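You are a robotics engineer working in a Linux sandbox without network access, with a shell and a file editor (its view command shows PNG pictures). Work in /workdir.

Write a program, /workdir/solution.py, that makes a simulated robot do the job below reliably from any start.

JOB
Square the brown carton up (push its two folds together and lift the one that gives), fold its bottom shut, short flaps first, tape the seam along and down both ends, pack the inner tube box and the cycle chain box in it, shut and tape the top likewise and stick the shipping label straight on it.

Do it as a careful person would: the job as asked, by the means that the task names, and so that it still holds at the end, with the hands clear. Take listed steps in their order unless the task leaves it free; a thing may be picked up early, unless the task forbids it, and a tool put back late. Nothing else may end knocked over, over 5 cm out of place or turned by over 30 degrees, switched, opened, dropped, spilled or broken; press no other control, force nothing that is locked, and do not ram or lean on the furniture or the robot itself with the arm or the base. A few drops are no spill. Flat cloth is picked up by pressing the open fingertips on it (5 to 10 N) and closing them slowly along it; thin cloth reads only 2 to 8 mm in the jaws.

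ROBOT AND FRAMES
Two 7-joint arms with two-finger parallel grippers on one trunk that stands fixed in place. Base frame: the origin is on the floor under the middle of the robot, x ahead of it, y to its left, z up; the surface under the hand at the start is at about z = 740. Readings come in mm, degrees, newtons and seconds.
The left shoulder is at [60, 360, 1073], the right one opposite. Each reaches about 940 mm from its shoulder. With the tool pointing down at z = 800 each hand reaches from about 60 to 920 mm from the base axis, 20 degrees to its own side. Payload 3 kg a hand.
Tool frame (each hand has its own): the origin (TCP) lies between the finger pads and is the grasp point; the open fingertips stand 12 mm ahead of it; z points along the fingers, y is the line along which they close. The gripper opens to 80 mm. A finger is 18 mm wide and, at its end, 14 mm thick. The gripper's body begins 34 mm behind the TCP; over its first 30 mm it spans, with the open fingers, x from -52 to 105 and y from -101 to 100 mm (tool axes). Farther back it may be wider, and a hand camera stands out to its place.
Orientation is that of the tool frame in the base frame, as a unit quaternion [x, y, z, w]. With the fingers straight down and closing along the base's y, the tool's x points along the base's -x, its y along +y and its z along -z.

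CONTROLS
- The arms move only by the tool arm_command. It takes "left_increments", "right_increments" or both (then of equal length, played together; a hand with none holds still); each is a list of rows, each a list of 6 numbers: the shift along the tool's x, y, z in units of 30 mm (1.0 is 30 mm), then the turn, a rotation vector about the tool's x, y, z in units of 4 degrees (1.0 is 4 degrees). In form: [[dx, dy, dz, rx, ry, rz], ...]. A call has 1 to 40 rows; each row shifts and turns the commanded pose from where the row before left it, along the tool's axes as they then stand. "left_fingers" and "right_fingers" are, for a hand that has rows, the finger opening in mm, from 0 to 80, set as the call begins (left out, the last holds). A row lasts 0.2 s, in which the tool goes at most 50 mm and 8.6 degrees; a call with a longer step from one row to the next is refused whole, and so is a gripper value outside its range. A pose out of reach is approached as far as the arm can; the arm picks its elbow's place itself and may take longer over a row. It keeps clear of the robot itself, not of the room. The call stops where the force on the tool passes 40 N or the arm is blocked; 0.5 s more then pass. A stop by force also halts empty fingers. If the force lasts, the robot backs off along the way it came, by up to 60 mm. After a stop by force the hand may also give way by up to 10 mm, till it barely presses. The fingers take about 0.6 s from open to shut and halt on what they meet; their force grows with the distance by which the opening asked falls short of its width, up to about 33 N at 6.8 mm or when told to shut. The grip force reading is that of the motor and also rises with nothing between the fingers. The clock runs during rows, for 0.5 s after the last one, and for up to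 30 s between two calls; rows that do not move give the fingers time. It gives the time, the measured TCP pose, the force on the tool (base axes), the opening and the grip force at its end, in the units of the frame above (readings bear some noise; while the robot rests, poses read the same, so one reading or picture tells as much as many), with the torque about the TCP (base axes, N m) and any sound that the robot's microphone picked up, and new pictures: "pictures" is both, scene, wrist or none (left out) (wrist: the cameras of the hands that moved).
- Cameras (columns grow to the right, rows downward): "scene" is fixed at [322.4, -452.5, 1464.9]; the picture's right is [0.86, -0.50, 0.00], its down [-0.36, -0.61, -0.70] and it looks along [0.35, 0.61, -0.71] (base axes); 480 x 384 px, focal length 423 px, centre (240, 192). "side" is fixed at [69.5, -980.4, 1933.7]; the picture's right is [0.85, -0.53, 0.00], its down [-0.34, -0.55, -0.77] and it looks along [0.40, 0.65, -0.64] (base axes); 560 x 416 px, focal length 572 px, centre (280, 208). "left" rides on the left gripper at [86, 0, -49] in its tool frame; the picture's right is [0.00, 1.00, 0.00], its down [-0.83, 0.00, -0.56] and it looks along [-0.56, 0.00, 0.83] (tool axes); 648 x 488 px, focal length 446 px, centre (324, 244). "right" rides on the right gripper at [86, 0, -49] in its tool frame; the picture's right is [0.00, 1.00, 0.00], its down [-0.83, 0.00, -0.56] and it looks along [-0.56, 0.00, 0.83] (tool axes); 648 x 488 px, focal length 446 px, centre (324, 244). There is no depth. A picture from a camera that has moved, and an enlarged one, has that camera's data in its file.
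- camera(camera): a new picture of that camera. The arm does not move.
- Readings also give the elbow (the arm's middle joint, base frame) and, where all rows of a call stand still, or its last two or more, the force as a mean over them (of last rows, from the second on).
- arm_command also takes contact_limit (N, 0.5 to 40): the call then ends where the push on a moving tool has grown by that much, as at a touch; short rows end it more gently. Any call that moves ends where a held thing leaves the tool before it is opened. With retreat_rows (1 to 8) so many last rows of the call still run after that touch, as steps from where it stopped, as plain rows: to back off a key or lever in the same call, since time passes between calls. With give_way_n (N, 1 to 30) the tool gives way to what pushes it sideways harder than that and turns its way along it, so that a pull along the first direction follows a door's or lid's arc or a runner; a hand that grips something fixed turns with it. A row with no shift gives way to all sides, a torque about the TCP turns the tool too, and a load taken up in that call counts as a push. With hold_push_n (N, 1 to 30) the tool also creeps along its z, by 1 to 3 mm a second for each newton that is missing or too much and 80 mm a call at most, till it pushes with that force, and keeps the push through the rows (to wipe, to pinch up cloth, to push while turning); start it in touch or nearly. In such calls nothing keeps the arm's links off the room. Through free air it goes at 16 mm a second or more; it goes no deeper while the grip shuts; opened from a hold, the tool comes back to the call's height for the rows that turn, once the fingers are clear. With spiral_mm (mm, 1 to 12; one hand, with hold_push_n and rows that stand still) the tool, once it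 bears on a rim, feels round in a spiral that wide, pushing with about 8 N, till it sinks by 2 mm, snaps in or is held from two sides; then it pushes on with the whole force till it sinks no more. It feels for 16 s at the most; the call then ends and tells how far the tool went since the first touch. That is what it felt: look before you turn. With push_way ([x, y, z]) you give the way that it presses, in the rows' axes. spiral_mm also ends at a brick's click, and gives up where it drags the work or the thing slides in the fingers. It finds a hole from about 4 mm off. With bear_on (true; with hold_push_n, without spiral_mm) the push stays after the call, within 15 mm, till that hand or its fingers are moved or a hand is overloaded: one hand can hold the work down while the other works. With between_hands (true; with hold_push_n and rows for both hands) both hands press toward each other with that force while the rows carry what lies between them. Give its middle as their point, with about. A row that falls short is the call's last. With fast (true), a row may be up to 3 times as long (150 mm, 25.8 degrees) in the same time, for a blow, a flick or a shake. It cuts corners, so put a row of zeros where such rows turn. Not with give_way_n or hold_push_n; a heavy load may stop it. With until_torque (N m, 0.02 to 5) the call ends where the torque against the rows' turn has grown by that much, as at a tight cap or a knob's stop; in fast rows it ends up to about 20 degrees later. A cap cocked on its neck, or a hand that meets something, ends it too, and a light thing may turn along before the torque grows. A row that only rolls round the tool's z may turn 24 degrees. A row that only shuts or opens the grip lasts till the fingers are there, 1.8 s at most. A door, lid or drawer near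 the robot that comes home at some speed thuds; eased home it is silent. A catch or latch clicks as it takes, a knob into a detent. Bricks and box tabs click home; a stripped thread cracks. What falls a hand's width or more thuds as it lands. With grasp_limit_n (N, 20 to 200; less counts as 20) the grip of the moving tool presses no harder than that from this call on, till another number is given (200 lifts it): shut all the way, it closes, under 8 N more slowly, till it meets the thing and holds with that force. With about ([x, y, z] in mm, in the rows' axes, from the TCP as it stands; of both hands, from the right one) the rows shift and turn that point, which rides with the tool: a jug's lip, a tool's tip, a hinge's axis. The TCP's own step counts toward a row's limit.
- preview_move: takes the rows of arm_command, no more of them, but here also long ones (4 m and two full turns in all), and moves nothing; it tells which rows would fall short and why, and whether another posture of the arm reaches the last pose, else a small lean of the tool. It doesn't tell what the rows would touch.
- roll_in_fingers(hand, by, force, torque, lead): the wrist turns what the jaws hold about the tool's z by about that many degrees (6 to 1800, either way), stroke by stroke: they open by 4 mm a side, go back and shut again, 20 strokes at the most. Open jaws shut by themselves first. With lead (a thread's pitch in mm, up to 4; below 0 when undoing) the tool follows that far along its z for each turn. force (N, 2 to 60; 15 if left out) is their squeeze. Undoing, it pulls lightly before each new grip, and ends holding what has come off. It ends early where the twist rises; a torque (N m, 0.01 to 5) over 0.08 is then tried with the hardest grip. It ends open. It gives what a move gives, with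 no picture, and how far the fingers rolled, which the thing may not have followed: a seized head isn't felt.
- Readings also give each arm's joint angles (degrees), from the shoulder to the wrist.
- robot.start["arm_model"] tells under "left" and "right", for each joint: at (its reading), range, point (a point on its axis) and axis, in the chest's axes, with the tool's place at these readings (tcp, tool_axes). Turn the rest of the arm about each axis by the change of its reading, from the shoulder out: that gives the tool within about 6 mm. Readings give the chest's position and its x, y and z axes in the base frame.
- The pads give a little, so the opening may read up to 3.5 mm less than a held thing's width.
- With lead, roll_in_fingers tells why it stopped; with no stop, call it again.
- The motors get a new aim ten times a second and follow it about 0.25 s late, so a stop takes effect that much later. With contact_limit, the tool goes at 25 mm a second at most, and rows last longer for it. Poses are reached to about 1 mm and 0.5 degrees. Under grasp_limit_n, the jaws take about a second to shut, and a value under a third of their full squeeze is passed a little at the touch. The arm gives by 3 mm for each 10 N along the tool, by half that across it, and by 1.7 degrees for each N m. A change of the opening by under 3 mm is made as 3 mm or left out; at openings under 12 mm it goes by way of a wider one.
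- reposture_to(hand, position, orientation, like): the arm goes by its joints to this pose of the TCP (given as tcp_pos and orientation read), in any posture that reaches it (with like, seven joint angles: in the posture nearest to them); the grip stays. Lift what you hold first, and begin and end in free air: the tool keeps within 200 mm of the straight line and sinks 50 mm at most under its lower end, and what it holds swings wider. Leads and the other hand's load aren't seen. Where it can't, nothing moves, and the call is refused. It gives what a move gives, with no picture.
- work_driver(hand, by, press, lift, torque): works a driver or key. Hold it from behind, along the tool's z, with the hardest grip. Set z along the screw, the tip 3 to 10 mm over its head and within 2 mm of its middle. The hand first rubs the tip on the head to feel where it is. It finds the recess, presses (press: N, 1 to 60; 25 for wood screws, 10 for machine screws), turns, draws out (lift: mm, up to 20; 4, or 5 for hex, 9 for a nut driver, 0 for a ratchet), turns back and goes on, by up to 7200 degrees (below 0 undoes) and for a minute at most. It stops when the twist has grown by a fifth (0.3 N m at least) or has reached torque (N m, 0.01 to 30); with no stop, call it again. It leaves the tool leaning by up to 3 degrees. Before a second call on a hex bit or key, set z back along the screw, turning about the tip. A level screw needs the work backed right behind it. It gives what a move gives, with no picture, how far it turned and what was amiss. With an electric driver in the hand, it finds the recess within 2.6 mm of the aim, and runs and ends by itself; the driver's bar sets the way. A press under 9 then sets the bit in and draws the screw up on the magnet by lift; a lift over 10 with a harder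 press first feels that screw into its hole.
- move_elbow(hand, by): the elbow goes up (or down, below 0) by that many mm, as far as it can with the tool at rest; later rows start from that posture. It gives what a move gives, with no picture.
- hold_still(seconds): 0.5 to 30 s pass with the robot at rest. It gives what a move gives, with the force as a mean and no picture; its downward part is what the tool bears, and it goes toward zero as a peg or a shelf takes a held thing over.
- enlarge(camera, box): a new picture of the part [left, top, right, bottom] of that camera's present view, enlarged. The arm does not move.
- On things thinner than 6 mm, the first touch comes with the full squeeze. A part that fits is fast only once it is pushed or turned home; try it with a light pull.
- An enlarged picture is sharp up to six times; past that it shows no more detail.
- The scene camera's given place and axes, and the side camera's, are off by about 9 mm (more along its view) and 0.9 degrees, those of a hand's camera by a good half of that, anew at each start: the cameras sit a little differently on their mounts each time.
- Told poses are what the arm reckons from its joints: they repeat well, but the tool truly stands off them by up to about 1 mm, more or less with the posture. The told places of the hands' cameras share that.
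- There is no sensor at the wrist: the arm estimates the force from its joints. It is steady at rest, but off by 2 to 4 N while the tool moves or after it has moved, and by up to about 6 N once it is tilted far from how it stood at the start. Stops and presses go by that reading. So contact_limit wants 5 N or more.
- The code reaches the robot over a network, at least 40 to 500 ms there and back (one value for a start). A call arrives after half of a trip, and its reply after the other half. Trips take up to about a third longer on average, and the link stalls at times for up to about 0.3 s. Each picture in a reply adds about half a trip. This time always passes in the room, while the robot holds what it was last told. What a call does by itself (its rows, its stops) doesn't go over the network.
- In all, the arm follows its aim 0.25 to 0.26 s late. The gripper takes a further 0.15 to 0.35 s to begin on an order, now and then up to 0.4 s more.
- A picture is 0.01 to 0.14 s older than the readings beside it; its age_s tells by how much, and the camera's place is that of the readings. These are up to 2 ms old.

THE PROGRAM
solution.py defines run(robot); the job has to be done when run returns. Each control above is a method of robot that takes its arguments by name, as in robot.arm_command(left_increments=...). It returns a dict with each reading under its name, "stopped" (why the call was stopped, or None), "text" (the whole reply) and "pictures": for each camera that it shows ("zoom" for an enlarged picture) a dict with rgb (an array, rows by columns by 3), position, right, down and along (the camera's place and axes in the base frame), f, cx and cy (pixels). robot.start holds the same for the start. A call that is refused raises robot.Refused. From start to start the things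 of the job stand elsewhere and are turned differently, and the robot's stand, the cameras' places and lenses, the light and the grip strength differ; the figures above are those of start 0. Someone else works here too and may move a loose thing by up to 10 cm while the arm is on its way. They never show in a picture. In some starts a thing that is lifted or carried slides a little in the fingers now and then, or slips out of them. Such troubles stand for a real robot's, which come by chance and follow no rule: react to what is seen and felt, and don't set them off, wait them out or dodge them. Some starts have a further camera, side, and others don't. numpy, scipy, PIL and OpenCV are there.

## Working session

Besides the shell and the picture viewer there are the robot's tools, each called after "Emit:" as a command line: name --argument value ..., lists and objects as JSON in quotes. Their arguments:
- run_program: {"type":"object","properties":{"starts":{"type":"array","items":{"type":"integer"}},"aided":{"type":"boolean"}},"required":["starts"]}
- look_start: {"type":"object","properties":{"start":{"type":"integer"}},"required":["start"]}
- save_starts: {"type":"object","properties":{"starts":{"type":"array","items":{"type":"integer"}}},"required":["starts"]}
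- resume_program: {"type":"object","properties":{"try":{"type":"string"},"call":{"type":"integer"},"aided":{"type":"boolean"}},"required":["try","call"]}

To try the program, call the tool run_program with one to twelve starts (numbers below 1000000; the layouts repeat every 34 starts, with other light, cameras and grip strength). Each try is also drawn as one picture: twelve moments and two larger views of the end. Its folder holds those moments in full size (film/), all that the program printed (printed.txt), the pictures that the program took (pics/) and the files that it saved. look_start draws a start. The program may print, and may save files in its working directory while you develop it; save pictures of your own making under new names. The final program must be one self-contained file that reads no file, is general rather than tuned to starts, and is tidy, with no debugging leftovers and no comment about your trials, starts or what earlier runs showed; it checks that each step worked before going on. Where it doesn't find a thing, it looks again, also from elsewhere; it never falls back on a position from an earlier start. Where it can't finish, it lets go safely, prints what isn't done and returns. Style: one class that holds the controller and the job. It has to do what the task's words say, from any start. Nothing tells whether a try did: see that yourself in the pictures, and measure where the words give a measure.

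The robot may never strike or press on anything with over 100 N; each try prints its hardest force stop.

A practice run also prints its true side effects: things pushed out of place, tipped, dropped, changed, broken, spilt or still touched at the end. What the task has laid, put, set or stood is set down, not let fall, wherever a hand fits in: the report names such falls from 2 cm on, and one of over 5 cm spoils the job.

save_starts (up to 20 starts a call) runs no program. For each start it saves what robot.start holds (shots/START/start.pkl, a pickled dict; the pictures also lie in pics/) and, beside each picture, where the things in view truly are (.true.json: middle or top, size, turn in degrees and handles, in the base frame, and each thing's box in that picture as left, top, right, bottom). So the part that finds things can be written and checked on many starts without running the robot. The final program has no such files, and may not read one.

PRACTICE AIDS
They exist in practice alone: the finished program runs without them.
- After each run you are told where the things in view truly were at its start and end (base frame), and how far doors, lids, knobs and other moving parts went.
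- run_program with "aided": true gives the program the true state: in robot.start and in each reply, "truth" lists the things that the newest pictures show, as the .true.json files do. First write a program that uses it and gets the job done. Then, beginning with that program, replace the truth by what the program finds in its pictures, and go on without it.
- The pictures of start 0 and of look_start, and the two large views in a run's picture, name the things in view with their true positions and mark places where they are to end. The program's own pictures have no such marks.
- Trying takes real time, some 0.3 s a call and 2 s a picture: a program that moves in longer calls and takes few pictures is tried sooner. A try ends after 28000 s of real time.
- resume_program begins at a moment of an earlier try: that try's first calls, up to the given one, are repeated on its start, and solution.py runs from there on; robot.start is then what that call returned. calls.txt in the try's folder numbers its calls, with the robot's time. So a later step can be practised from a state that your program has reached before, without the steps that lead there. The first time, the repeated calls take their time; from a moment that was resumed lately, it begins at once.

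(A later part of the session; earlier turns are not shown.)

```bash
cd /workdir && cat src/2_arm.py
```

```text
class CartonPacker:
    """The controller of both arms and the job."""

    def __init__(self, robot):
        self.robot = robot
        self.reading = robot.start
        self.arms = {hand: self.arm_model(robot.start, hand) for hand in HANDS}
        self.aim = {hand: self.tool(hand) for hand in HANDS}
        self.asked = dict.fromkeys(HANDS, 80.0)          # the openings last asked for
        self.strength = 20.0                             # the grip force, as far as it has shown
        self.load = dict.fromkeys(HANDS, NO_BALLS)
        self.busy = set()                                # hands that have to stay where they are
        self.mounts = dict.fromkeys(HANDS, np.eye(4))    # how each camera sits off its told place
        self.table_colour = {}
        self.room = {"table": np.array([[0, 0, 1, TABLE]])}
        self.edge = None                                 # the table's front edge, as a plane
        self.bench = None                                # the middle of the place to work at
        self.looks = dict(LOOKS)
        self.at = {}                                     # the things' poses
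        self.things = {}                                 # their convex solids
        self.doubted = np.eye(4)
        self.attitude, self.under, self.shear, self.flaps = "on its side", 0, 2.0, np.zeros(4)
        self.to_pack = list(GOODS)
        self.tape_laid = self.taped = self.labelled = False
        self.tries = 0                                   # at the present step
        self.gun_place = None                            # where the gun is to go back to
        self.label_grip = self.label_spot = None         # how the label is held, and where it was laid
        self.random = np.random.RandomState(0)

    # ------------------------------------------------------------------ readings and moves

    def tool(self, hand):
        pose = shift(self.reading[hand + "_tcp_pos"])
        pose[:3, :3] = Rotation.from_quat(self.reading[hand + "_orientation"]).as_matrix()
        return pose

    def joints(self, hand):
        return np.array(self.reading[hand + "_joint angles"], float)

    def opening(self, hand):
        return self.reading[hand + "_opening"]

    def note(self, reply):
        self.reading = reply
        self.strength = max(self.strength, *(reply[hand + "_finger_force"] - 1 for hand in HANDS))
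        if reply["stopped"]:
            self.aim = {hand: self.tool(hand) for hand in HANDS}
            for hand in HANDS:
                if "(%s hand): the held thing left" % hand in reply["stopped"]:
                    self.asked[hand] = max(self.asked[hand], 12)
                    self.busy = self.busy - {hand}
        return reply["stopped"]

    def move(self, step=30.0, turn=6.0, fingers=None, rest=0, touch=None, squeeze=None, grip=None, **ways):
        """Run through way points, `step` mm and `turn` degrees a row at the most.

        With `touch` the move may end at a push of that force. With `squeeze` both hands press
        toward each other. `grip` is the fingers' force from now on."""
        fingers = fingers or {}
        self.asked.update(fingers)
        hands = [hand for hand in HANDS if hand in ways or hand in fingers]
        way = dense(side_by_side(ways, {hand: self.aim[hand] for hand in hands}), step, turn)
        way = np.concatenate([way] + [way[-1:]] * rest)
        for first in range(0, len(way) - 1, 40):
            part = way[first:first + 41]
            order = {hand + "_fingers": float(width) for hand, width in fingers.items()}
            if touch:
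                order["contact_limit"] = float(touch)
            if grip:
                order["grasp_limit_n"] = float(grip)
            if squeeze:
                order.update(hold_push_n=float(squeeze), between_hands=True)
            for i, hand in enumerate(hands):
                rows = inverse(part[:-1, i]) @ part[1:, i]
                turns = Rotation.from_matrix(rows[:, :3, :3]).as_rotvec(degrees=True)
                order[hand + "_increments"] = np.hstack([rows[:, :3, 3] / 30, turns / 4]).tolist()
                self.aim[hand] = part[-1, i]
            stopped = self.note(self.robot.arm_command(**order))
            if stopped and touch and "as was asked" in stopped:
                return
            if stopped or "out of reach" in self.reading["text"]:
                self.aim.update({hand: self.tool(hand) for hand in hands})
                raise RuntimeError("a move fell short: %s" % (stopped or "out of reach"))

    def holds(self, hand):
        return self.asked[hand] == 0 and self.opening(hand) > 1.2

    def push(self, hand, force, way, before):
        """Nudge a hand along `way` till it pushes with `force` more than in the reading `before`, or
        till its jaws give; returns the shift. A push across the gun is told best by its leverage."""
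        lever = np.cross(self.tool(hand)[:3, :3] @ carried(inverse(GUN_GRASP), ROLLER), way) / 1000
        gauge, scale, stiffness = "_contact_force", way, 2.2
        if self.load[hand] is GUN_BALLS and abs(way[2]) < 0.5:
            gauge, scale, stiffness = "_ft_torque", lever / (lever @ lever), 1.0
        start, gone = self.aim[hand], 0.0
        for _ in range(6):
            missing = force - np.subtract(before[hand + gauge], self.reading[hand + gauge]) @ scale
            pried = self.holds(hand) and self.opening(hand) > before[hand + "_opening"] + 0.25
            if abs(missing) < 1.3 + force / 10 or (missing > 0 and (pried or gone >= 14)):
                break
            gone += np.clip(missing / stiffness, -4, 4)
            self.move(step=4, **{hand: [shift(gone * way) @ start]})
        return shift(gone * way)

    def play(self, script):
        """Run a script. A step with "push" ends at that force, and the hand's later steps are
        shifted to suit. A step with "holds" has to leave something in that hand."""
        offsets = dict.fromkeys(HANDS, np.eye(4))
        try:
            for step in script:
                step = {key: [offsets[key] @ pose for pose in value] if key in HANDS else value
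                        for key, value in step.items()}
                force, holder = step.pop("push", None), step.pop("holds", None)
                hand = "left" if "left" in step else "right"
                start, before = self.aim[hand], self.reading
                self.move(**step)
                if force:
                    way = unit((self.aim[hand] - start)[:3, 3])
                    offsets[hand] = self.push(hand, force, way, before) @ offsets[hand]
                if holder and not self.holds(holder):
                    raise RuntimeError("the %s hand is empty" % holder)
        except RuntimeError:
            self.back_off([hand for hand in HANDS if any(hand in step for step in script)])
            raise

    def back_off(self, hands):
        """After a mishap, set down what the hands hold (but for gun and label) and draw them clear."""
        moves = []
        for hand in hands:
            if not self.holds(hand):
                self.load[hand] = NO_BALLS
            elif self.load[hand] is NO_BALLS and hand not in self.busy:
                moves += [(hand, -200 * Z, {}), (hand, 0 * Z, {hand: min(self.opening(hand) + 14, 80)})]
        for hand in hands:
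            back = 0 if self.load[hand] is GUN_BALLS or hand in self.busy else 45
            moves.append((hand, 15 * Z - back * self.tool(hand)[:3, 2], {hand: max(self.asked[hand], 12)} if back else {}))
        for hand, way, fingers in moves + [(hand, 90 * Z, {}) for hand in hands]:
            try:
                self.move(step=8, touch=None if way[2] >= 0 else 8, fingers=fingers, rest=3 * bool(fingers),
                          **{hand: [shift(way) @ self.tool(hand)]})
            except RuntimeError as trouble:
                print("While backing off, %s" % trouble)

    def wait(self, seconds):
        self.note(self.robot.hold_still(seconds=seconds))

    # ------------------------------------------------------------------ the arms' model

    @staticmethod
    def arm_model(start, hand):
        told, chest = start["arm_model"][hand], np.array(start["chest position"])
        axes = unit(np.array(told["axis"], float))
        low, high = np.array(told["range"], float).T
        tool = shift(told["tcp"] + chest)
        tool[:3, :3] = Rotation.from_matrix(np.array(told["tool_axes"]).T).as_matrix()
        seeds = low + (high - low) * (0.1 + 0.8 * np.random.RandomState(1).rand(64, 7))
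        seeds = seeds * vec(0.6, 0.5, 0.6, 0, 1, 0.5, 1) + vec(0, 10, 0, 120, 0, 25, 0)
        return dict(at=np.array(told["at"]), low=low, high=high, points=told["point"] + chest,
                    axes=axes, cross=np.array([np.cross(np.eye(3), a) for a in axes]),
                    tool=tool, seeds=seeds)

    def forward(self, hand, q):
        """Tool poses, joint points and joint axes for rows of joint angles."""
        arm = self.arms[hand]
        angle = np.radians(q - arm["at"])[..., None, None]
        turns = np.eye(3) + np.sin(angle) * arm["cross"] + (1 - np.cos(angle)) * (arm["cross"] @ arm["cross"])
        points, axes = np.empty((2, len(q), 7, 3))
        points[:, 0], axes[:, 0], turn = arm["points"][0], arm["axes"][0], turns[:, 0]
        for j in range(1, 7):
            points[:, j] = points[:, j - 1] + turn @ (arm["points"][j] - arm["points"][j - 1])
            axes[:, j] = turn @ arm["axes"][j]
            turn = turn @ turns[:, j]
        tool = np.tile(np.eye(4), (len(q), 1, 1))
        tool[:, :3, :3] = turn @ arm["tool"][:3, :3]
        tool[:, :3, 3] = points[:, 6] + turn @ (arm["tool"][:3, 3] - arm["points"][6])
        return tool, points, axes

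    def solve(self, hand, target, q, rounds):
        """Least joint moves toward `target`, as the controller makes them, and what is left."""
        arm = self.arms[hand]
        for i in range(rounds + 1):
            tool, points, axes = self.forward(hand, q)
            off = target[..., :3, :3] @ np.swapaxes(tool[:, :3, :3], 1, 2)
            turn = (off - np.swapaxes(off, 1, 2))[:, [2, 0, 1], [1, 2, 0]] / 2
            turn = unit(turn) * np.arctan2(norm(turn), (np.einsum("nii->n", off) - 1) / 2)[:, None]
            miss = np.hstack([(target[..., :3, 3] - tool[:, :3, 3]) / 300, turn])
            if i == rounds:
                return q, norm(miss) * 300
            jacobian = np.concatenate([np.cross(axes, tool[:, None, :3, 3] - points) / 300, axes], 2)
            change = (jacobian @ np.linalg.solve(
                np.swapaxes(jacobian, 1, 2) @ jacobian + 1e-3 * np.eye(6), miss[..., None]))[..., 0]
            change /= np.maximum(1, 2 * np.abs(change).max(1))[:, None]
            q = np.clip(q + np.degrees(change), arm["low"], arm["high"])

    def hand_balls(self, hand):
        return np.vstack([HAND_BALLS, self.load[hand]])

    def balls(self, hand, q):
        """Centres and radii of balls that fill the arm (first) and the hand with its load."""
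        tool, points, axes = self.forward(hand, q)
        shoulder, upper, elbow, wrist = (points[:, j] for j in (1, 2, 3, 5))
        fore = wrist - axes[:, 4] * np.sum((wrist - elbow) * axes[:, 4], 1)[:, None]
        fork = 0.35 * fore + 0.65 * wrist
        arm = [shoulder, shoulder - 150 * Z, 0.55 * shoulder + 0.45 * upper, 0.2 * shoulder + 0.8 * upper,
               elbow + 50 * axes[:, 3], elbow - 50 * axes[:, 3], 0.72 * fore + 0.28 * wrist,
               0.5 * (fore + wrist), fork + 60 * axes[:, 5], fork - 60 * axes[:, 5],
               wrist + 72 * axes[:, 5], wrist - 72 * axes[:, 5], wrist]
        held = self.hand_balls(hand)
        return np.concatenate([np.stack(arm, 1), carried(tool, held[:, :3])], 1), np.r_[ARM_RADII, held[:, 3]]

    @staticmethod
    def gap(centres, radii, solids):
        """How far balls keep from convex solids, over the last axis of balls."""
        gaps = np.full(centres.shape[:-2], 200.0)
        for planes in solids:
            outside = (centres @ planes[:, :3].T - planes[:, 3]).max(-1)
            gaps = np.minimum(gaps, (outside - radii).min(-1))
        return gaps

    @staticmethod
    def apart(one, two):
        """The gaps between all balls of one set and all of another."""
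        squares = (np.sum(one[0] ** 2, -1)[..., None] + np.sum(two[0] ** 2, -1)[..., None, :]
                   - 2 * one[0] @ np.swapaxes(two[0], -1, -2))
        return np.sqrt(np.maximum(squares, 0)) - one[1][:, None] - two[1]

    def own_gap(self, centres, radii):
        """The gap of an arm to the room, and of its hand to its own links."""
        links = len(ARM_RADII)
        own = self.apart((centres[..., :8, :], radii[:8]), (centres[..., links + 3:, :], radii[links + 3:]))
        return np.minimum(self.gap(centres[..., 2:links, :], radii[2:links], self.room.values()),
                          own.min((-1, -2)) + 15)

    def solids(self, ignore=()):
        return ([planes for name, planes in self.room.items() if name not in ignore]
                + [planes for name, solids in self.things.items() if name not in ignore for planes in solids])

    # ------------------------------------------------------------------ planning

    def follow(self, hand, ways, q, solids, avoid):
        """The joint path along each way from a posture at its start, and the path's least margin."""
        arm, path, score = self.arms[hand], [], np.full(len(q), 20.0)
        for k in range(ways.shape[1]):
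            before = q
            q, miss = self.solve(hand, ways[:, k], q, 3)
            centres, radii = self.balls(hand, q)
            gap = np.minimum.reduce([self.own_gap(centres, radii), self.apart((centres, radii), avoid).min((1, 2)),
                                     self.gap(centres[:, WRIST], radii[WRIST], solids)])
            score = np.minimum.reduce([
                score, np.minimum(q - arm["low"], arm["high"] - q).min(1), q[:, 3] - 35, gap / 2,
                (45 - np.abs(q - before).max(1)) / 1.5, 30 - 10 * miss])
            path.append(q)
        return np.stack(path, 1), score

    def postures(self, hand, ways, width, ignore, avoid):
        """For each way, the best few joint paths along it, as (score, path), the best first."""
        held, solids, length = self.hand_balls(hand), self.solids(ignore), max(map(len, ways))
        ways = np.array([np.concatenate([w] + [w[-1:]] * (length - len(w))) for w in ways])
        tips, worked_on = finger_balls(width), ("table", "carton") if self.taped else ("table",)
        room = np.minimum(
            self.gap(carried(ways, held[:, :3]), held[:, 3], solids),
            self.gap(carried(ways, tips[:, :3]), tips[:, 3], self.solids((*ignore, *worked_on))) + 5).min(1) / 2
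        free, usable = hand not in self.busy, np.flatnonzero(room > -6)
        seeds = [self.joints(hand), *self.arms[hand]["seeds"][:free * max(15, 500 // max(len(usable), 1))]]
        starts, found = list(itertools.product(usable, seeds)), [[] for _ in ways]
        for _ in range(1 + free):
            if not starts:
                break
            index, q = map(np.array, zip(*starts))
            q, miss = self.solve(hand, ways[index, 0], q, 24)
            index = index[miss < 1]
            paths, scores = self.follow(hand, ways[index], q[miss < 1], solids, avoid)
            scores = np.minimum(scores, room[index])
            awkward = (norm(paths[:, 0] - self.joints(hand)) / 100
                       + np.maximum(0, np.abs(paths[:, 0, [0, 2]]) - 85).sum(1) / 15)
            for i, score, path in zip(index, scores - awkward * np.clip(scores / 12, 0.1, 1), paths):
                found[i].append((score, path))
            found = list(map(self.best_few, found))
            starts = [(i, path[0] + 18 * self.random.randn(7)) for i, paths in enumerate(found)
                      for score, path in paths[:2] * 4 if -30 < score and paths[0][0] < min(room[i] - 2, 12)]
        return found

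    @staticmethod
    def best_few(paths):
        kept = []
        for score, path in sorted(paths, key=lambda entry: -entry[0]):
            if len(kept) < 5 and all(np.abs(path[0] - other[0]).max() > 12 for _, other in kept):
                kept.append((score, path))
        return kept

    def rate(self, scripts, ignore=(), avoid=None):
        """For each script a score (above 0: it can be played) and the hands' joint paths."""
        lines = [timeline(script) for script in scripts]
        found = [{} for _ in lines]
        for hand in HANDS:
            users = [i for i, line in enumerate(lines) if hand in line]
            if not users:
                continue
            keep_off = avoid or (self.arms[OTHER[hand]]["points"][:1], vec(170))
            if OTHER[hand] in self.busy and OTHER[hand] not in lines[users[0]]:
                keep_off = self.standing(OTHER[hand])
            widths = [step["fingers"][hand] for step in scripts[users[0]] if hand in step.get("fingers", ())]
            ways = [lines[i][hand] for i in users]
            for i, paths in zip(users, self.postures(
                    hand, ways, max(widths, default=self.opening(hand)), ignore, keep_off)):
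                found[i][hand] = [(score, path[:len(lines[i][hand])]) for score, path in paths]
        return [self.best_pair(paths) for paths in found]

    def best_pair(self, paths):
        best, links = (-99.0, None), len(ARM_RADII) + 3
        for choice in itertools.product(*paths.values()):
            score = min(s for s, _ in choice) + 0.02 * sum(s for s, _ in choice)
            chosen = {hand: path for hand, (_, path) in zip(paths, choice)}
            if len(chosen) == 2 and score > max(best[0], -10):
                gaps = self.apart(*(self.balls(hand, path) for hand, path in chosen.items()))
                gaps[:, links:, links:] += 25
                score = min(score, gaps.min() / 2 + 0.05 * score)
            if score > best[0]:
                best = score, chosen
        return best

    def standing(self, hand):
        centres, radii = self.balls(hand, self.joints(hand)[None])
        return centres[0], radii

    def prepare(self, what, scripts, costs=0.0, ignore=()):
        """Choose among scripts, bring the hands to the start of the best and return its number."""
        for attempt in range(2):
            rated = self.rate(scripts, ignore)
            scores = np.array([score for score, _ in rated])
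            order = [i for i in np.argsort(costs - scores + 1000 * (scores < 0)) if scores[i] > -2]
            for i in order[:4]:
                if self.bring(rated[i][1]):
                    return i
            if not order or attempt:
                raise RuntimeError("the arms find no way to " + what)
            for hand in sorted(set(HANDS) - self.busy):
                self.park(hand)

    def bring(self, paths):
        """Bring hands to the first postures of their paths, and an idle arm out of their way."""
        for hand, path in paths.items():
            idle = OTHER[hand]
            if idle not in paths and idle not in self.busy:
                centres, radii = self.balls(hand, path)
                swept = centres.reshape(-1, 3), np.tile(radii, len(path))
                if self.apart(swept, self.standing(idle)).min() < 40:
                    self.park(idle, swept)
        waiting = {hand: path[0] for hand, path in paths.items()}
        for attempt in range(3):
            for hand in list(waiting) * 2:
                if hand in waiting and self.travel(hand, waiting[hand]):
                    del waiting[hand]
            if not waiting:
                return True
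            blocker = OTHER[list(waiting)[attempt % len(waiting)]]
            if blocker not in self.busy and attempt < 2:
                self.park(blocker)
                if blocker in paths:
                    waiting[blocker] = paths[blocker][0]
        return False

    def park(self, hand, avoid=None):
        """Put a hand high up on its own side."""
        side = 1 if hand == "left" else -1
        spots = list(itertools.product((280, 420), (150, 300, 450, 600), (1120, 1270)))
        rated = self.rate([[{hand: [lean(vec(x, side * y, z), -X, 0)]}] for x, y, z in spots], avoid=avoid)
        order = np.argsort([-score - (min(y, 450) + z - x) / 100 for (score, _), (x, y, z) in zip(rated, spots)])
        return any(rated[i][0] > 0 and self.travel(hand, rated[i][1][hand][0]) for i in order[:5])

    def route(self, hand, goal):
        """Postures to go through by straight joint moves, clear of everything; None if none."""
        arm, start = self.arms[hand], self.joints(hand)
        solids, other = self.solids(), self.standing(OTHER[hand])
        held = np.vstack([self.hand_balls(hand), finger_balls(self.opening(hand))])

        def gaps(q):
            centres, radii = self.balls(hand, q)
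            ends = carried(self.forward(hand, q)[0], held[:, :3])
            return np.column_stack([
                self.own_gap(centres, radii), self.gap(centres[:, WRIST], radii[WRIST], solids),
                self.gap(ends, held[:, 3], solids), self.apart((centres, radii), other).min((1, 2))])

        at_start, at_goal = gaps(np.array([start, goal]))

        def clear(q):
            need = np.minimum(at_start + 0.3 * np.abs(q - start).max(1)[:, None],
                              at_goal + 0.3 * np.abs(q - goal).max(1)[:, None])
            return (gaps(q) > np.minimum(need - 4, 25)).all(1)

        def free(a, b):
            return clear(np.linspace(a, b, int(np.abs(b - a).max() / 2.5) + 2)).all()

        if at_goal[3] < -3:
            return None
        if free(start, goal):
            return [start, goal]
        ends = np.array([start, goal])
        raised = [self.solve(hand, shift(up * Z) @ self.forward(hand, ends)[0], ends, 8)[0] for up in (70, 150, 260)]
        line = np.linspace(*raised[-1], 300)
        stops = np.vstack([*raised, line[::30], line + self.random.randn(300, 7) * self.random.uniform(5, 40, (300, 1))])
        stops = np.clip(stops, arm["low"] + 6, arm["high"] - 6)
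        stops = np.vstack([ends, stops[clear(stops)]])
        lengths, checked = norm(stops[:, None] - stops) + 15, set()
        for _ in range(500):
            before, chain = dijkstra(lengths, indices=1, return_predecessors=True)[1], [0]
            while before[chain[-1]] >= 0:
                chain.append(before[chain[-1]])
            if chain[-1] != 1:
                break
            for i, j in zip(chain, chain[1:]):
                if (i, j) not in checked and not free(stops[i], stops[j]):
                    lengths[i, j] = lengths[j, i] = 0
                    break
                checked.add((i, j))
            else:
                return list(stops[chain])
        return None

    def travel(self, hand, goal):
        """Go to a posture through free air; False if there is no way."""
        if np.abs(goal - self.joints(hand)).max() < 0.3:
            return True
        stops = self.route(hand, goal)
        if stops is None:
            return False
        legs = list(zip(stops, stops[1:]))
        while legs:
            a, b = legs.pop(0)
            tools = self.forward(hand, np.linspace(a, b, 9))[0]
            line = tools[:, :3, 3]
            if (norm(line - np.linspace(line[0], line[-1], 9)).max() > 90 or np.abs(b - a).max() > 100
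                    or line[:, 2].min() < min(line[0, 2], line[-1, 2]) - 25):
                legs[:0] = [(a, (a + b) / 2), ((a + b) / 2, b)]
                continue
            try:
                stopped = self.note(self.robot.reposture_to(
                    hand=hand, position=line[-1].tolist(), like=b.tolist(),
                    orientation=Rotation.from_matrix(tools[-1, :3, :3]).as_quat().tolist()))
            except self.robot.Refused:
                return False
            self.aim[hand] = self.tool(hand)
            if stopped:
                raise RuntimeError("a move through the air was stopped: " + stopped)
        return True
```

```bash
cd /workdir && cat src/4_script.py
```

```text
    # ------------------------------------------------------------------ scripts
    # The flat carton's frame lies on the table at the fold that stays down, with x toward the
    # fold that gives. The standing carton's frame lies on the table under its middle, with y
    # along its seam; its rim frame is the same at the height of the short flaps' creases.

    def sliding(self, way, spots, slant):
        """Press fingers on spots along the flat carton's middle and take it along."""
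        def hand_at(hand, pose, up):
            at = carried(pose, vec(spots[hand], 0, up + np.interp(spots[hand], [0, 150], [9, 12.4])))
            if len(spots) == 1:
                return frame(at + 12.6 * Z, -Z, -pose[:3, 1] * np.sign(pose[0, 1]))
            if not slant:
                return frame(at + 12.6 * Z, -Z, pose[:3, 0] * (spots[hand] - spots[OTHER[hand]]))
            return shift(2 * Z) @ by_tip(lean(at, (at - self.arms[hand]["points"][0]) * vec(1, 1, 0), slant))

        def press(poses, up, **how):
            return dict(how, **{hand: [hand_at(hand, pose, up) for pose in poses] for hand in spots})

        return [press(way[:1], 110, fingers=dict.fromkeys(spots, 80 if len(spots) == 1 else 0)),
                press(way[:1], 14, step=20), press(way[:1], -6, step=4), press(way[1:], -6, step=10, turn=3),
                press(way[-1:], 110, step=15)]

    @staticmethod
    def squaring():
        """Push the folds together, lift the one that gives and bend the tube well past square."""
        def pair(angle):
            squeeze = np.interp(angle, [8, 20, 35, 50, 70], [11, 6, 2, 1, 3])
            open_by, tipped = min(angle, 98), max(0, angle - 98)
            fold = vec(FLAT - 150 * cosd(open_by) - 220 * cosd(tipped), 0, 14.5 + 220 * sind(tipped))
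            pusher = spin(Y, -max(0, open_by - 80)) @ frame(np.zeros(3), -Z, -X)
            if angle <= 51:
                at = fold + X * (squeeze - 9.5)
            else:
                at = (fold + X * (70 * cosd(open_by) + squeeze) + Z * (70 * (sind(open_by) - sind(51)) + 45)
                      - carried(pusher, vec(-52, 0, -45)))
            up = Z * np.interp(angle, [50, 70], [0, 3])
            lifter = vec(FLAT + 9.5 + 2 * sind(open_by) - squeeze, 0, 14.5 + 146 * sind(open_by))
            return shift(at + up) @ pusher, frame(lifter + up, -Z, X)

        def both(angles, **how):
            return dict(zip(HANDS, zip(*map(pair, angles))), step=8, **how)

        left, right = pair(0)
        last_left, last_right = pair(85)
        return [
            dict(left=[shift(vec(-21, 0, h)) @ left for h in (110, 25)], fingers=dict(left=40, right=40),
                 right=[shift(vec(21, 0, h)) @ right for h in (110, 25)], step=15),
            dict(left=[shift(-21 * X) @ left, left], right=[shift(21 * X) @ right, right], step=5),
            both([3, 6, 9, 12, 16, 20]),
            both(range(25, 140, 5), rest=25),
            both(range(130, 80, -5)),
            dict(left=[shift(vec(-40, 0, 20)) @ last_left, shift(vec(-60, 0, 220)) @ last_left], step=15,
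                 right=[shift(50 * X) @ last_right, shift(vec(50, 0, 130)) @ last_right])]

    @staticmethod
    def swing(start, end, pivot, outline, lift):
        """Poses of a carton on its way from one rest to another, its outline `lift` over the table."""
        poses = [shift(lift * Z) @ start]
        for part in np.linspace(0, 1, 10)[1:]:
            pose = between(start @ shift(pivot), end @ shift(pivot), part) @ shift(-pivot)
            poses.append(shift(Z * (TABLE + lift - carried(pose, outline)[:, 2].min())) @ pose)
        return poses

    def standing_up(self, hand, lying, standing, grasp, outline):
        """Pinch a long flap of the carton, swing it upright and set it down."""
        way = self.swing(lying, standing, grasp[:3, 3], outline, 60)
        back = grasp @ shift(-60 * Z)
        return [
            {hand: [lying @ back], "fingers": {hand: 60}},
            {hand: [lying @ grasp], "step": 10},
            {"fingers": {hand: 0}, "rest": 5, "holds": hand},
            {hand: [pose @ grasp for pose in way] + [shift(30 * Z) @ standing @ grasp], "step": 20, "turn": 4},
            {hand: [shift(-4 * Z) @ standing @ grasp], "step": 5, "touch": 8},
            {"fingers": {hand: 40}, "rest": 4},
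            {hand: [standing @ back], "step": 15}]

    @staticmethod
    def short_flaps():
        """Push both short flaps in with spread fingers and hold them bent past flat."""
        def both(*points, **how):
            return dict(how, **{hand: [by_tip(lean(vec(0, side * (112 - inward), up), -side * Y, 62))
                                       for inward, up in points] for hand, side in zip(HANDS, (1, -1))})

        return [both((-35, 115), fingers=dict(left=60, right=60)), both((-35, 50), step=15),
                both((-8, 50), (4, 50), (16, 48), (25, 40), (25, 0), (24, -12), step=6, rest=40),
                both((24, 30), (0, 60), (-35, 120), step=15)]

    @staticmethod
    def long_flaps(folder, first, angles=(0, 0)):
        """One hand rolls each long flap over by its end; the other keeps down what is folded."""
        helper, end = OTHER[folder], Y if folder == "left" else -Y
        one, two = (int(angle) for angle in angles[::int(first[0])])

        def pinch(side, angle, back=0):
            flap = Z * cosd(angle) - side * sind(angle)
            at = side * 77 + end * 97 + flap * 61 + Z * (4 - min(2, angle / 5))
            return frame(at, -end * sind(70) - flap * cosd(70), flap) @ shift(-back * Z)

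        def holding(up, away=0):
            return frame(-first * 47 - end * away + Z * (4 + up), -Z, -first)

        def pressing(angle, up=0, away=0):
            at = -end * (88 + away) + first * (77 - 45 * sind(angle)) + Z * (45 * cosd(angle) + 6 + up)
            return by_tip(lean(at, end, 60))

        def straddling(up, aside=0, away=0):
            return by_tip(lean(end * (88 + away) - first * aside + Z * (4 + up), -end, 55))

        def roll(side, start, stop):
            return [pinch(side, a) for a in np.linspace(start, stop, abs(stop - start) // 4 + 1)]

        return [
            {helper: [holding(130), holding(60)], folder: [pinch(first, one, 55)], "step": 20,
             "fingers": {helper: 80, folder: 40}},
            {helper: [holding(-3)], folder: [pinch(first, one)], "step": 8},
            {"fingers": {folder: 0}, "rest": 4, "holds": folder},
            {folder: roll(first, one, 40), "step": 6},
            {helper: [holding(120), holding(150, 100)], "step": 20},
            {folder: roll(first, 40, 68), "step": 6},
            {helper: [pressing(68, 90, 20), pressing(68, 25)], "fingers": {helper: 0}},
            {helper: [pressing(68, 4)], "step": 6},
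            {"fingers": {folder: 10}, "rest": 3},
            {folder: [pinch(first, 68, 50)], "step": 12},
            {helper: [pressing(80), pressing(90), pressing(90, -6)], "step": 10},
            {folder: [pinch(-first, two, 55), pinch(-first, two, 40)], "fingers": {folder: 40}},
            {folder: [pinch(-first, two)], "step": 8},
            {"fingers": {folder: 0}, "rest": 4, "holds": folder},
            {folder: roll(-first, two, 68), "step": 6, "rest": 20},
            {folder: roll(-first, 68, 40), "step": 6},
            {"fingers": {folder: 20}, "rest": 3},
            {folder: [pinch(-first, 40, 55)], "step": 12},
            {folder: [straddling(100, 10, 40), straddling(70, 10)], "fingers": {folder: 70}},
            {folder: [straddling(45, 10), straddling(25, 5), straddling(8), straddling(-3)], "step": 6},
            {helper: [pressing(90, 110, 30)], "step": 20, "rest": 30},
            {folder: [straddling(50), straddling(110, 0, 30)], "step": 10}]

    @staticmethod
    def squeezing(way, grips, outward, width):
        """Take the carton between both hands, carry it through the poses `way` and let go.

        `grips` tells each hand's pose where it touches and `outward` the left hand's way off
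        the carton, both in the carton's frame."""
        def both(poses, out, up=0, **how):
            return dict(how, **{hand: [shift(up * Z) @ pose @ shift(side * out * outward) @ grips[hand]
                                       for pose in poses] for hand, side in zip(HANDS, (1, -1))})

        clear = 18 + 14 * (abs(outward[1]) > 0.1)
        return [both(way[:1], clear, 100, fingers=dict(left=width, right=width)), both(way[:1], clear, step=15),
                both(way[:1], 0, step=4), both(way[:1], 0, rest=6, squeeze=SQUEEZE),
                both(way[1:-1], 0, step=12, turn=4, squeeze=SQUEEZE), both(way[-1:], 0, step=4, squeeze=SQUEEZE),
                both(way[-1:], clear + 6, step=5, fingers=dict.fromkeys(HANDS, width + 8)),
                both(way[-1:], clear + 6, 100, step=15)]

    def turning(self, start, end, rim, corner, slant):
        """Take two opposite corners of the carton between the fingers and put it down turned."""
        outward = unit(corner)
        at = corner * vec(76, 111, 0) - outward * 9.5
        grips = {hand: frame(side * at + (rim - 4) * Z, -Z, side * outward) for hand, side in zip(HANDS, (1, -1))}
        grips["left"] = shift(-slant / 3 * Z) @ grips["left"] @ spin(X, -slant)
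        way = [shift(12 * Z) @ between(start, end, part) for part in np.linspace(0, 1, 7)]
        return self.squeezing([start, *way, end], grips, unit(at), 36)

    def laying_down(self, start, spot, roll):
        """Lift the upturned carton by its long walls and lay it on an end wall, around `spot`."""
        end = spot @ shift(vec(0, 85, 111)) @ spin(X, 90)
        middle = vec(0, 8, 120)
        grips = {hand: spin(X, roll, middle) @ lean(middle + side * 91.5 * X, -side * X, 80)
                 for hand, side in zip(HANDS, (1, -1))}
        way = self.swing(start, end, middle, corners((-77, -112, 0), (77, 112, 169)), 15)
        return spot @ shift(-35.5 * Y), self.squeezing([start, *way, end], grips, X, 50)

    @staticmethod
    def gun_at(along, up, tilt):
        """The gun with its roller's centre there over the seam and its handle tilted back."""
        return shift(vec(0, along, up)) @ spin(X, tilt) @ frame(np.zeros(3), -X, -Z) @ shift(-ROLLER)

    def taping(self, hold_at, slant, tilt=22):
        """Roll tape up the first end, along the seam and down the other, in the top's frame. The
        weaker the grip, the more the gun leans at that end, so that the wall does not pry it loose."""
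        last = np.interp(self.strength, [23, 33], [-74, -58])

        def gun(*points, **how):
            return dict(how, right=[self.gun_at(*point) @ GUN_GRASP for point in points])

        def holder(*heights, **how):
            return dict(how, left=[lean(vec(0, hold_at, h), Y, -slant) @ shift(-12.6 * Z) for h in heights])

        def steadier(*heights, **how):
            return dict(how, left=[lean(vec(55 + max(0, h - 20), hold_at / 4, h), -X, 30) @ shift(-12 * Z) for h in heights])

        return [
            dict(holder(130, 65, fingers=dict(left=70)), **gun((-165, 90, tilt))),
            holder(-8, step=6, push=20),
            gun((-150, -42, tilt), step=15),
            gun((-119, -42, tilt), step=4, push=7),
            gun((-119, -8, tilt), step=4),
            gun((-129, 0, tilt), (-127, 22, tilt), (-104, 24, 10), step=6),
            gun((-104, 8, 10), step=4, push=11),
            gun((-70, 8, 10), step=5),
            dict(left=holder(90)["left"] + steadier(190)["left"], step=25),
            gun((-20, 9, -10), (40, 9, -30), (100, 9, -45), step=7),
            steadier(20, step=20),
            steadier(-6, step=5, push=24),
            gun((108, 22, -47), (135, 22, last), (135, -8, last), step=6, turn=4),
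            gun((118, -8, last), step=4, push=7),
            gun((118, -43, last), step=4),
            gun((116, -43, -50), step=4, turn=4),
            gun((116, -43, -35), step=4, turn=2),
            dict(gun((150, -45, -35), (150, 90, -35), step=12), **steadier(20, 130))]

    @staticmethod
    def packing(hand, grasp, release, width):
        """Take a box by its long sides, carry it over the flaps and let it go as low as the hand gets."""
        over = [shift(Z * (release[2, 3] + 105 - pose[2, 3])) @ pose for pose in (grasp, release)]
        return [
            {hand: [shift(110 * Z) @ grasp], "fingers": {hand: width + 18}},
            {hand: [grasp], "step": 10},
            {"fingers": {hand: 0}, "rest": 7, "grip": 20, "holds": hand},
            {hand: over, "step": 20, "holds": hand},
            {hand: [release], "step": 10, "holds": hand},
            {"fingers": {hand: width + 10}, "rest": 4, "grip": 200},
            {hand: over[1:], "step": 20}]

    @staticmethod
    def dragging(hand, start, end, slant):
        """Press the fingers on a box's top and draw it along the table."""
        def at(pose, up, **how):
            return dict(how, **{hand: [pose @ pressing_at(up * Z, X, slant)]})

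        return [at(start, 110, fingers={hand: 12}), at(start, 14, step=15), at(start, -3, step=4, push=9),
                at(end, -3, step=6), at(end, 110, step=15)]

    @staticmethod
    def peeling(hand, grip):
        """Pinch the end of the label that stands out of the feeder and draw it off, in its frame."""
        def go(*moves, **how):
            return dict(how, **{hand: [lean(vec(0, -55 - back, 78 + up), Y, 53) @ grip for back, up in moves]})

        return [go((30, 70), fingers={hand: 44}), go((30, 0), step=10), go((0, 0), step=5),
                dict(fingers={hand: 0}, rest=6), go((45, 6), (70, 40), step=6), go((70, 190), step=12)]

    @staticmethod
    def labelling(hand, grip):
        """Lay the hanging label down from its free end and draw the fingers off it, in its frame to be."""
        def go(*points, **how):
            return dict(how, **{hand: [lean(vec(0, 57 - back, 75 + up), Y, angle) @ grip for back, up, angle in points]})

        arc = [(108 * cosd(a) - (48 - a) / 20, 108 * sind(a), np.interp(a, [36, 48], [45, 50]))
               for a in (48, 42, 36, 30, 24, 19, 14.5)]
        return [go((72, 170, 53), step=12, turn=3), go((72, 90, 53), step=10), go(*arc, step=4),
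                dict(fingers={hand: 16}, rest=5), go((125, 28, 45), step=4), go((160, 42, 45), step=6),
                go((170, 120, 45), step=15)]

    @staticmethod
    def pressing_label(hand, way, slant):
        """Press the label down with spread fingers, stretch by stretch, in its frame."""
        def at(along, up):
            return pressing_at(vec(0, along, 75 + up), way, slant)

        script = [{hand: [at(46, 110)], "fingers": {hand: 30}}]
        for along in (46, 23, 0, -23, -46):
            script += [{hand: [at(along, 14)], "step": 15}, {hand: [at(along, -5)], "step": 5, "push": 11},
                       {hand: [at(along, 14)], "step": 10}]
        return script + [{hand: [at(-46, 110)], "step": 20}]
```

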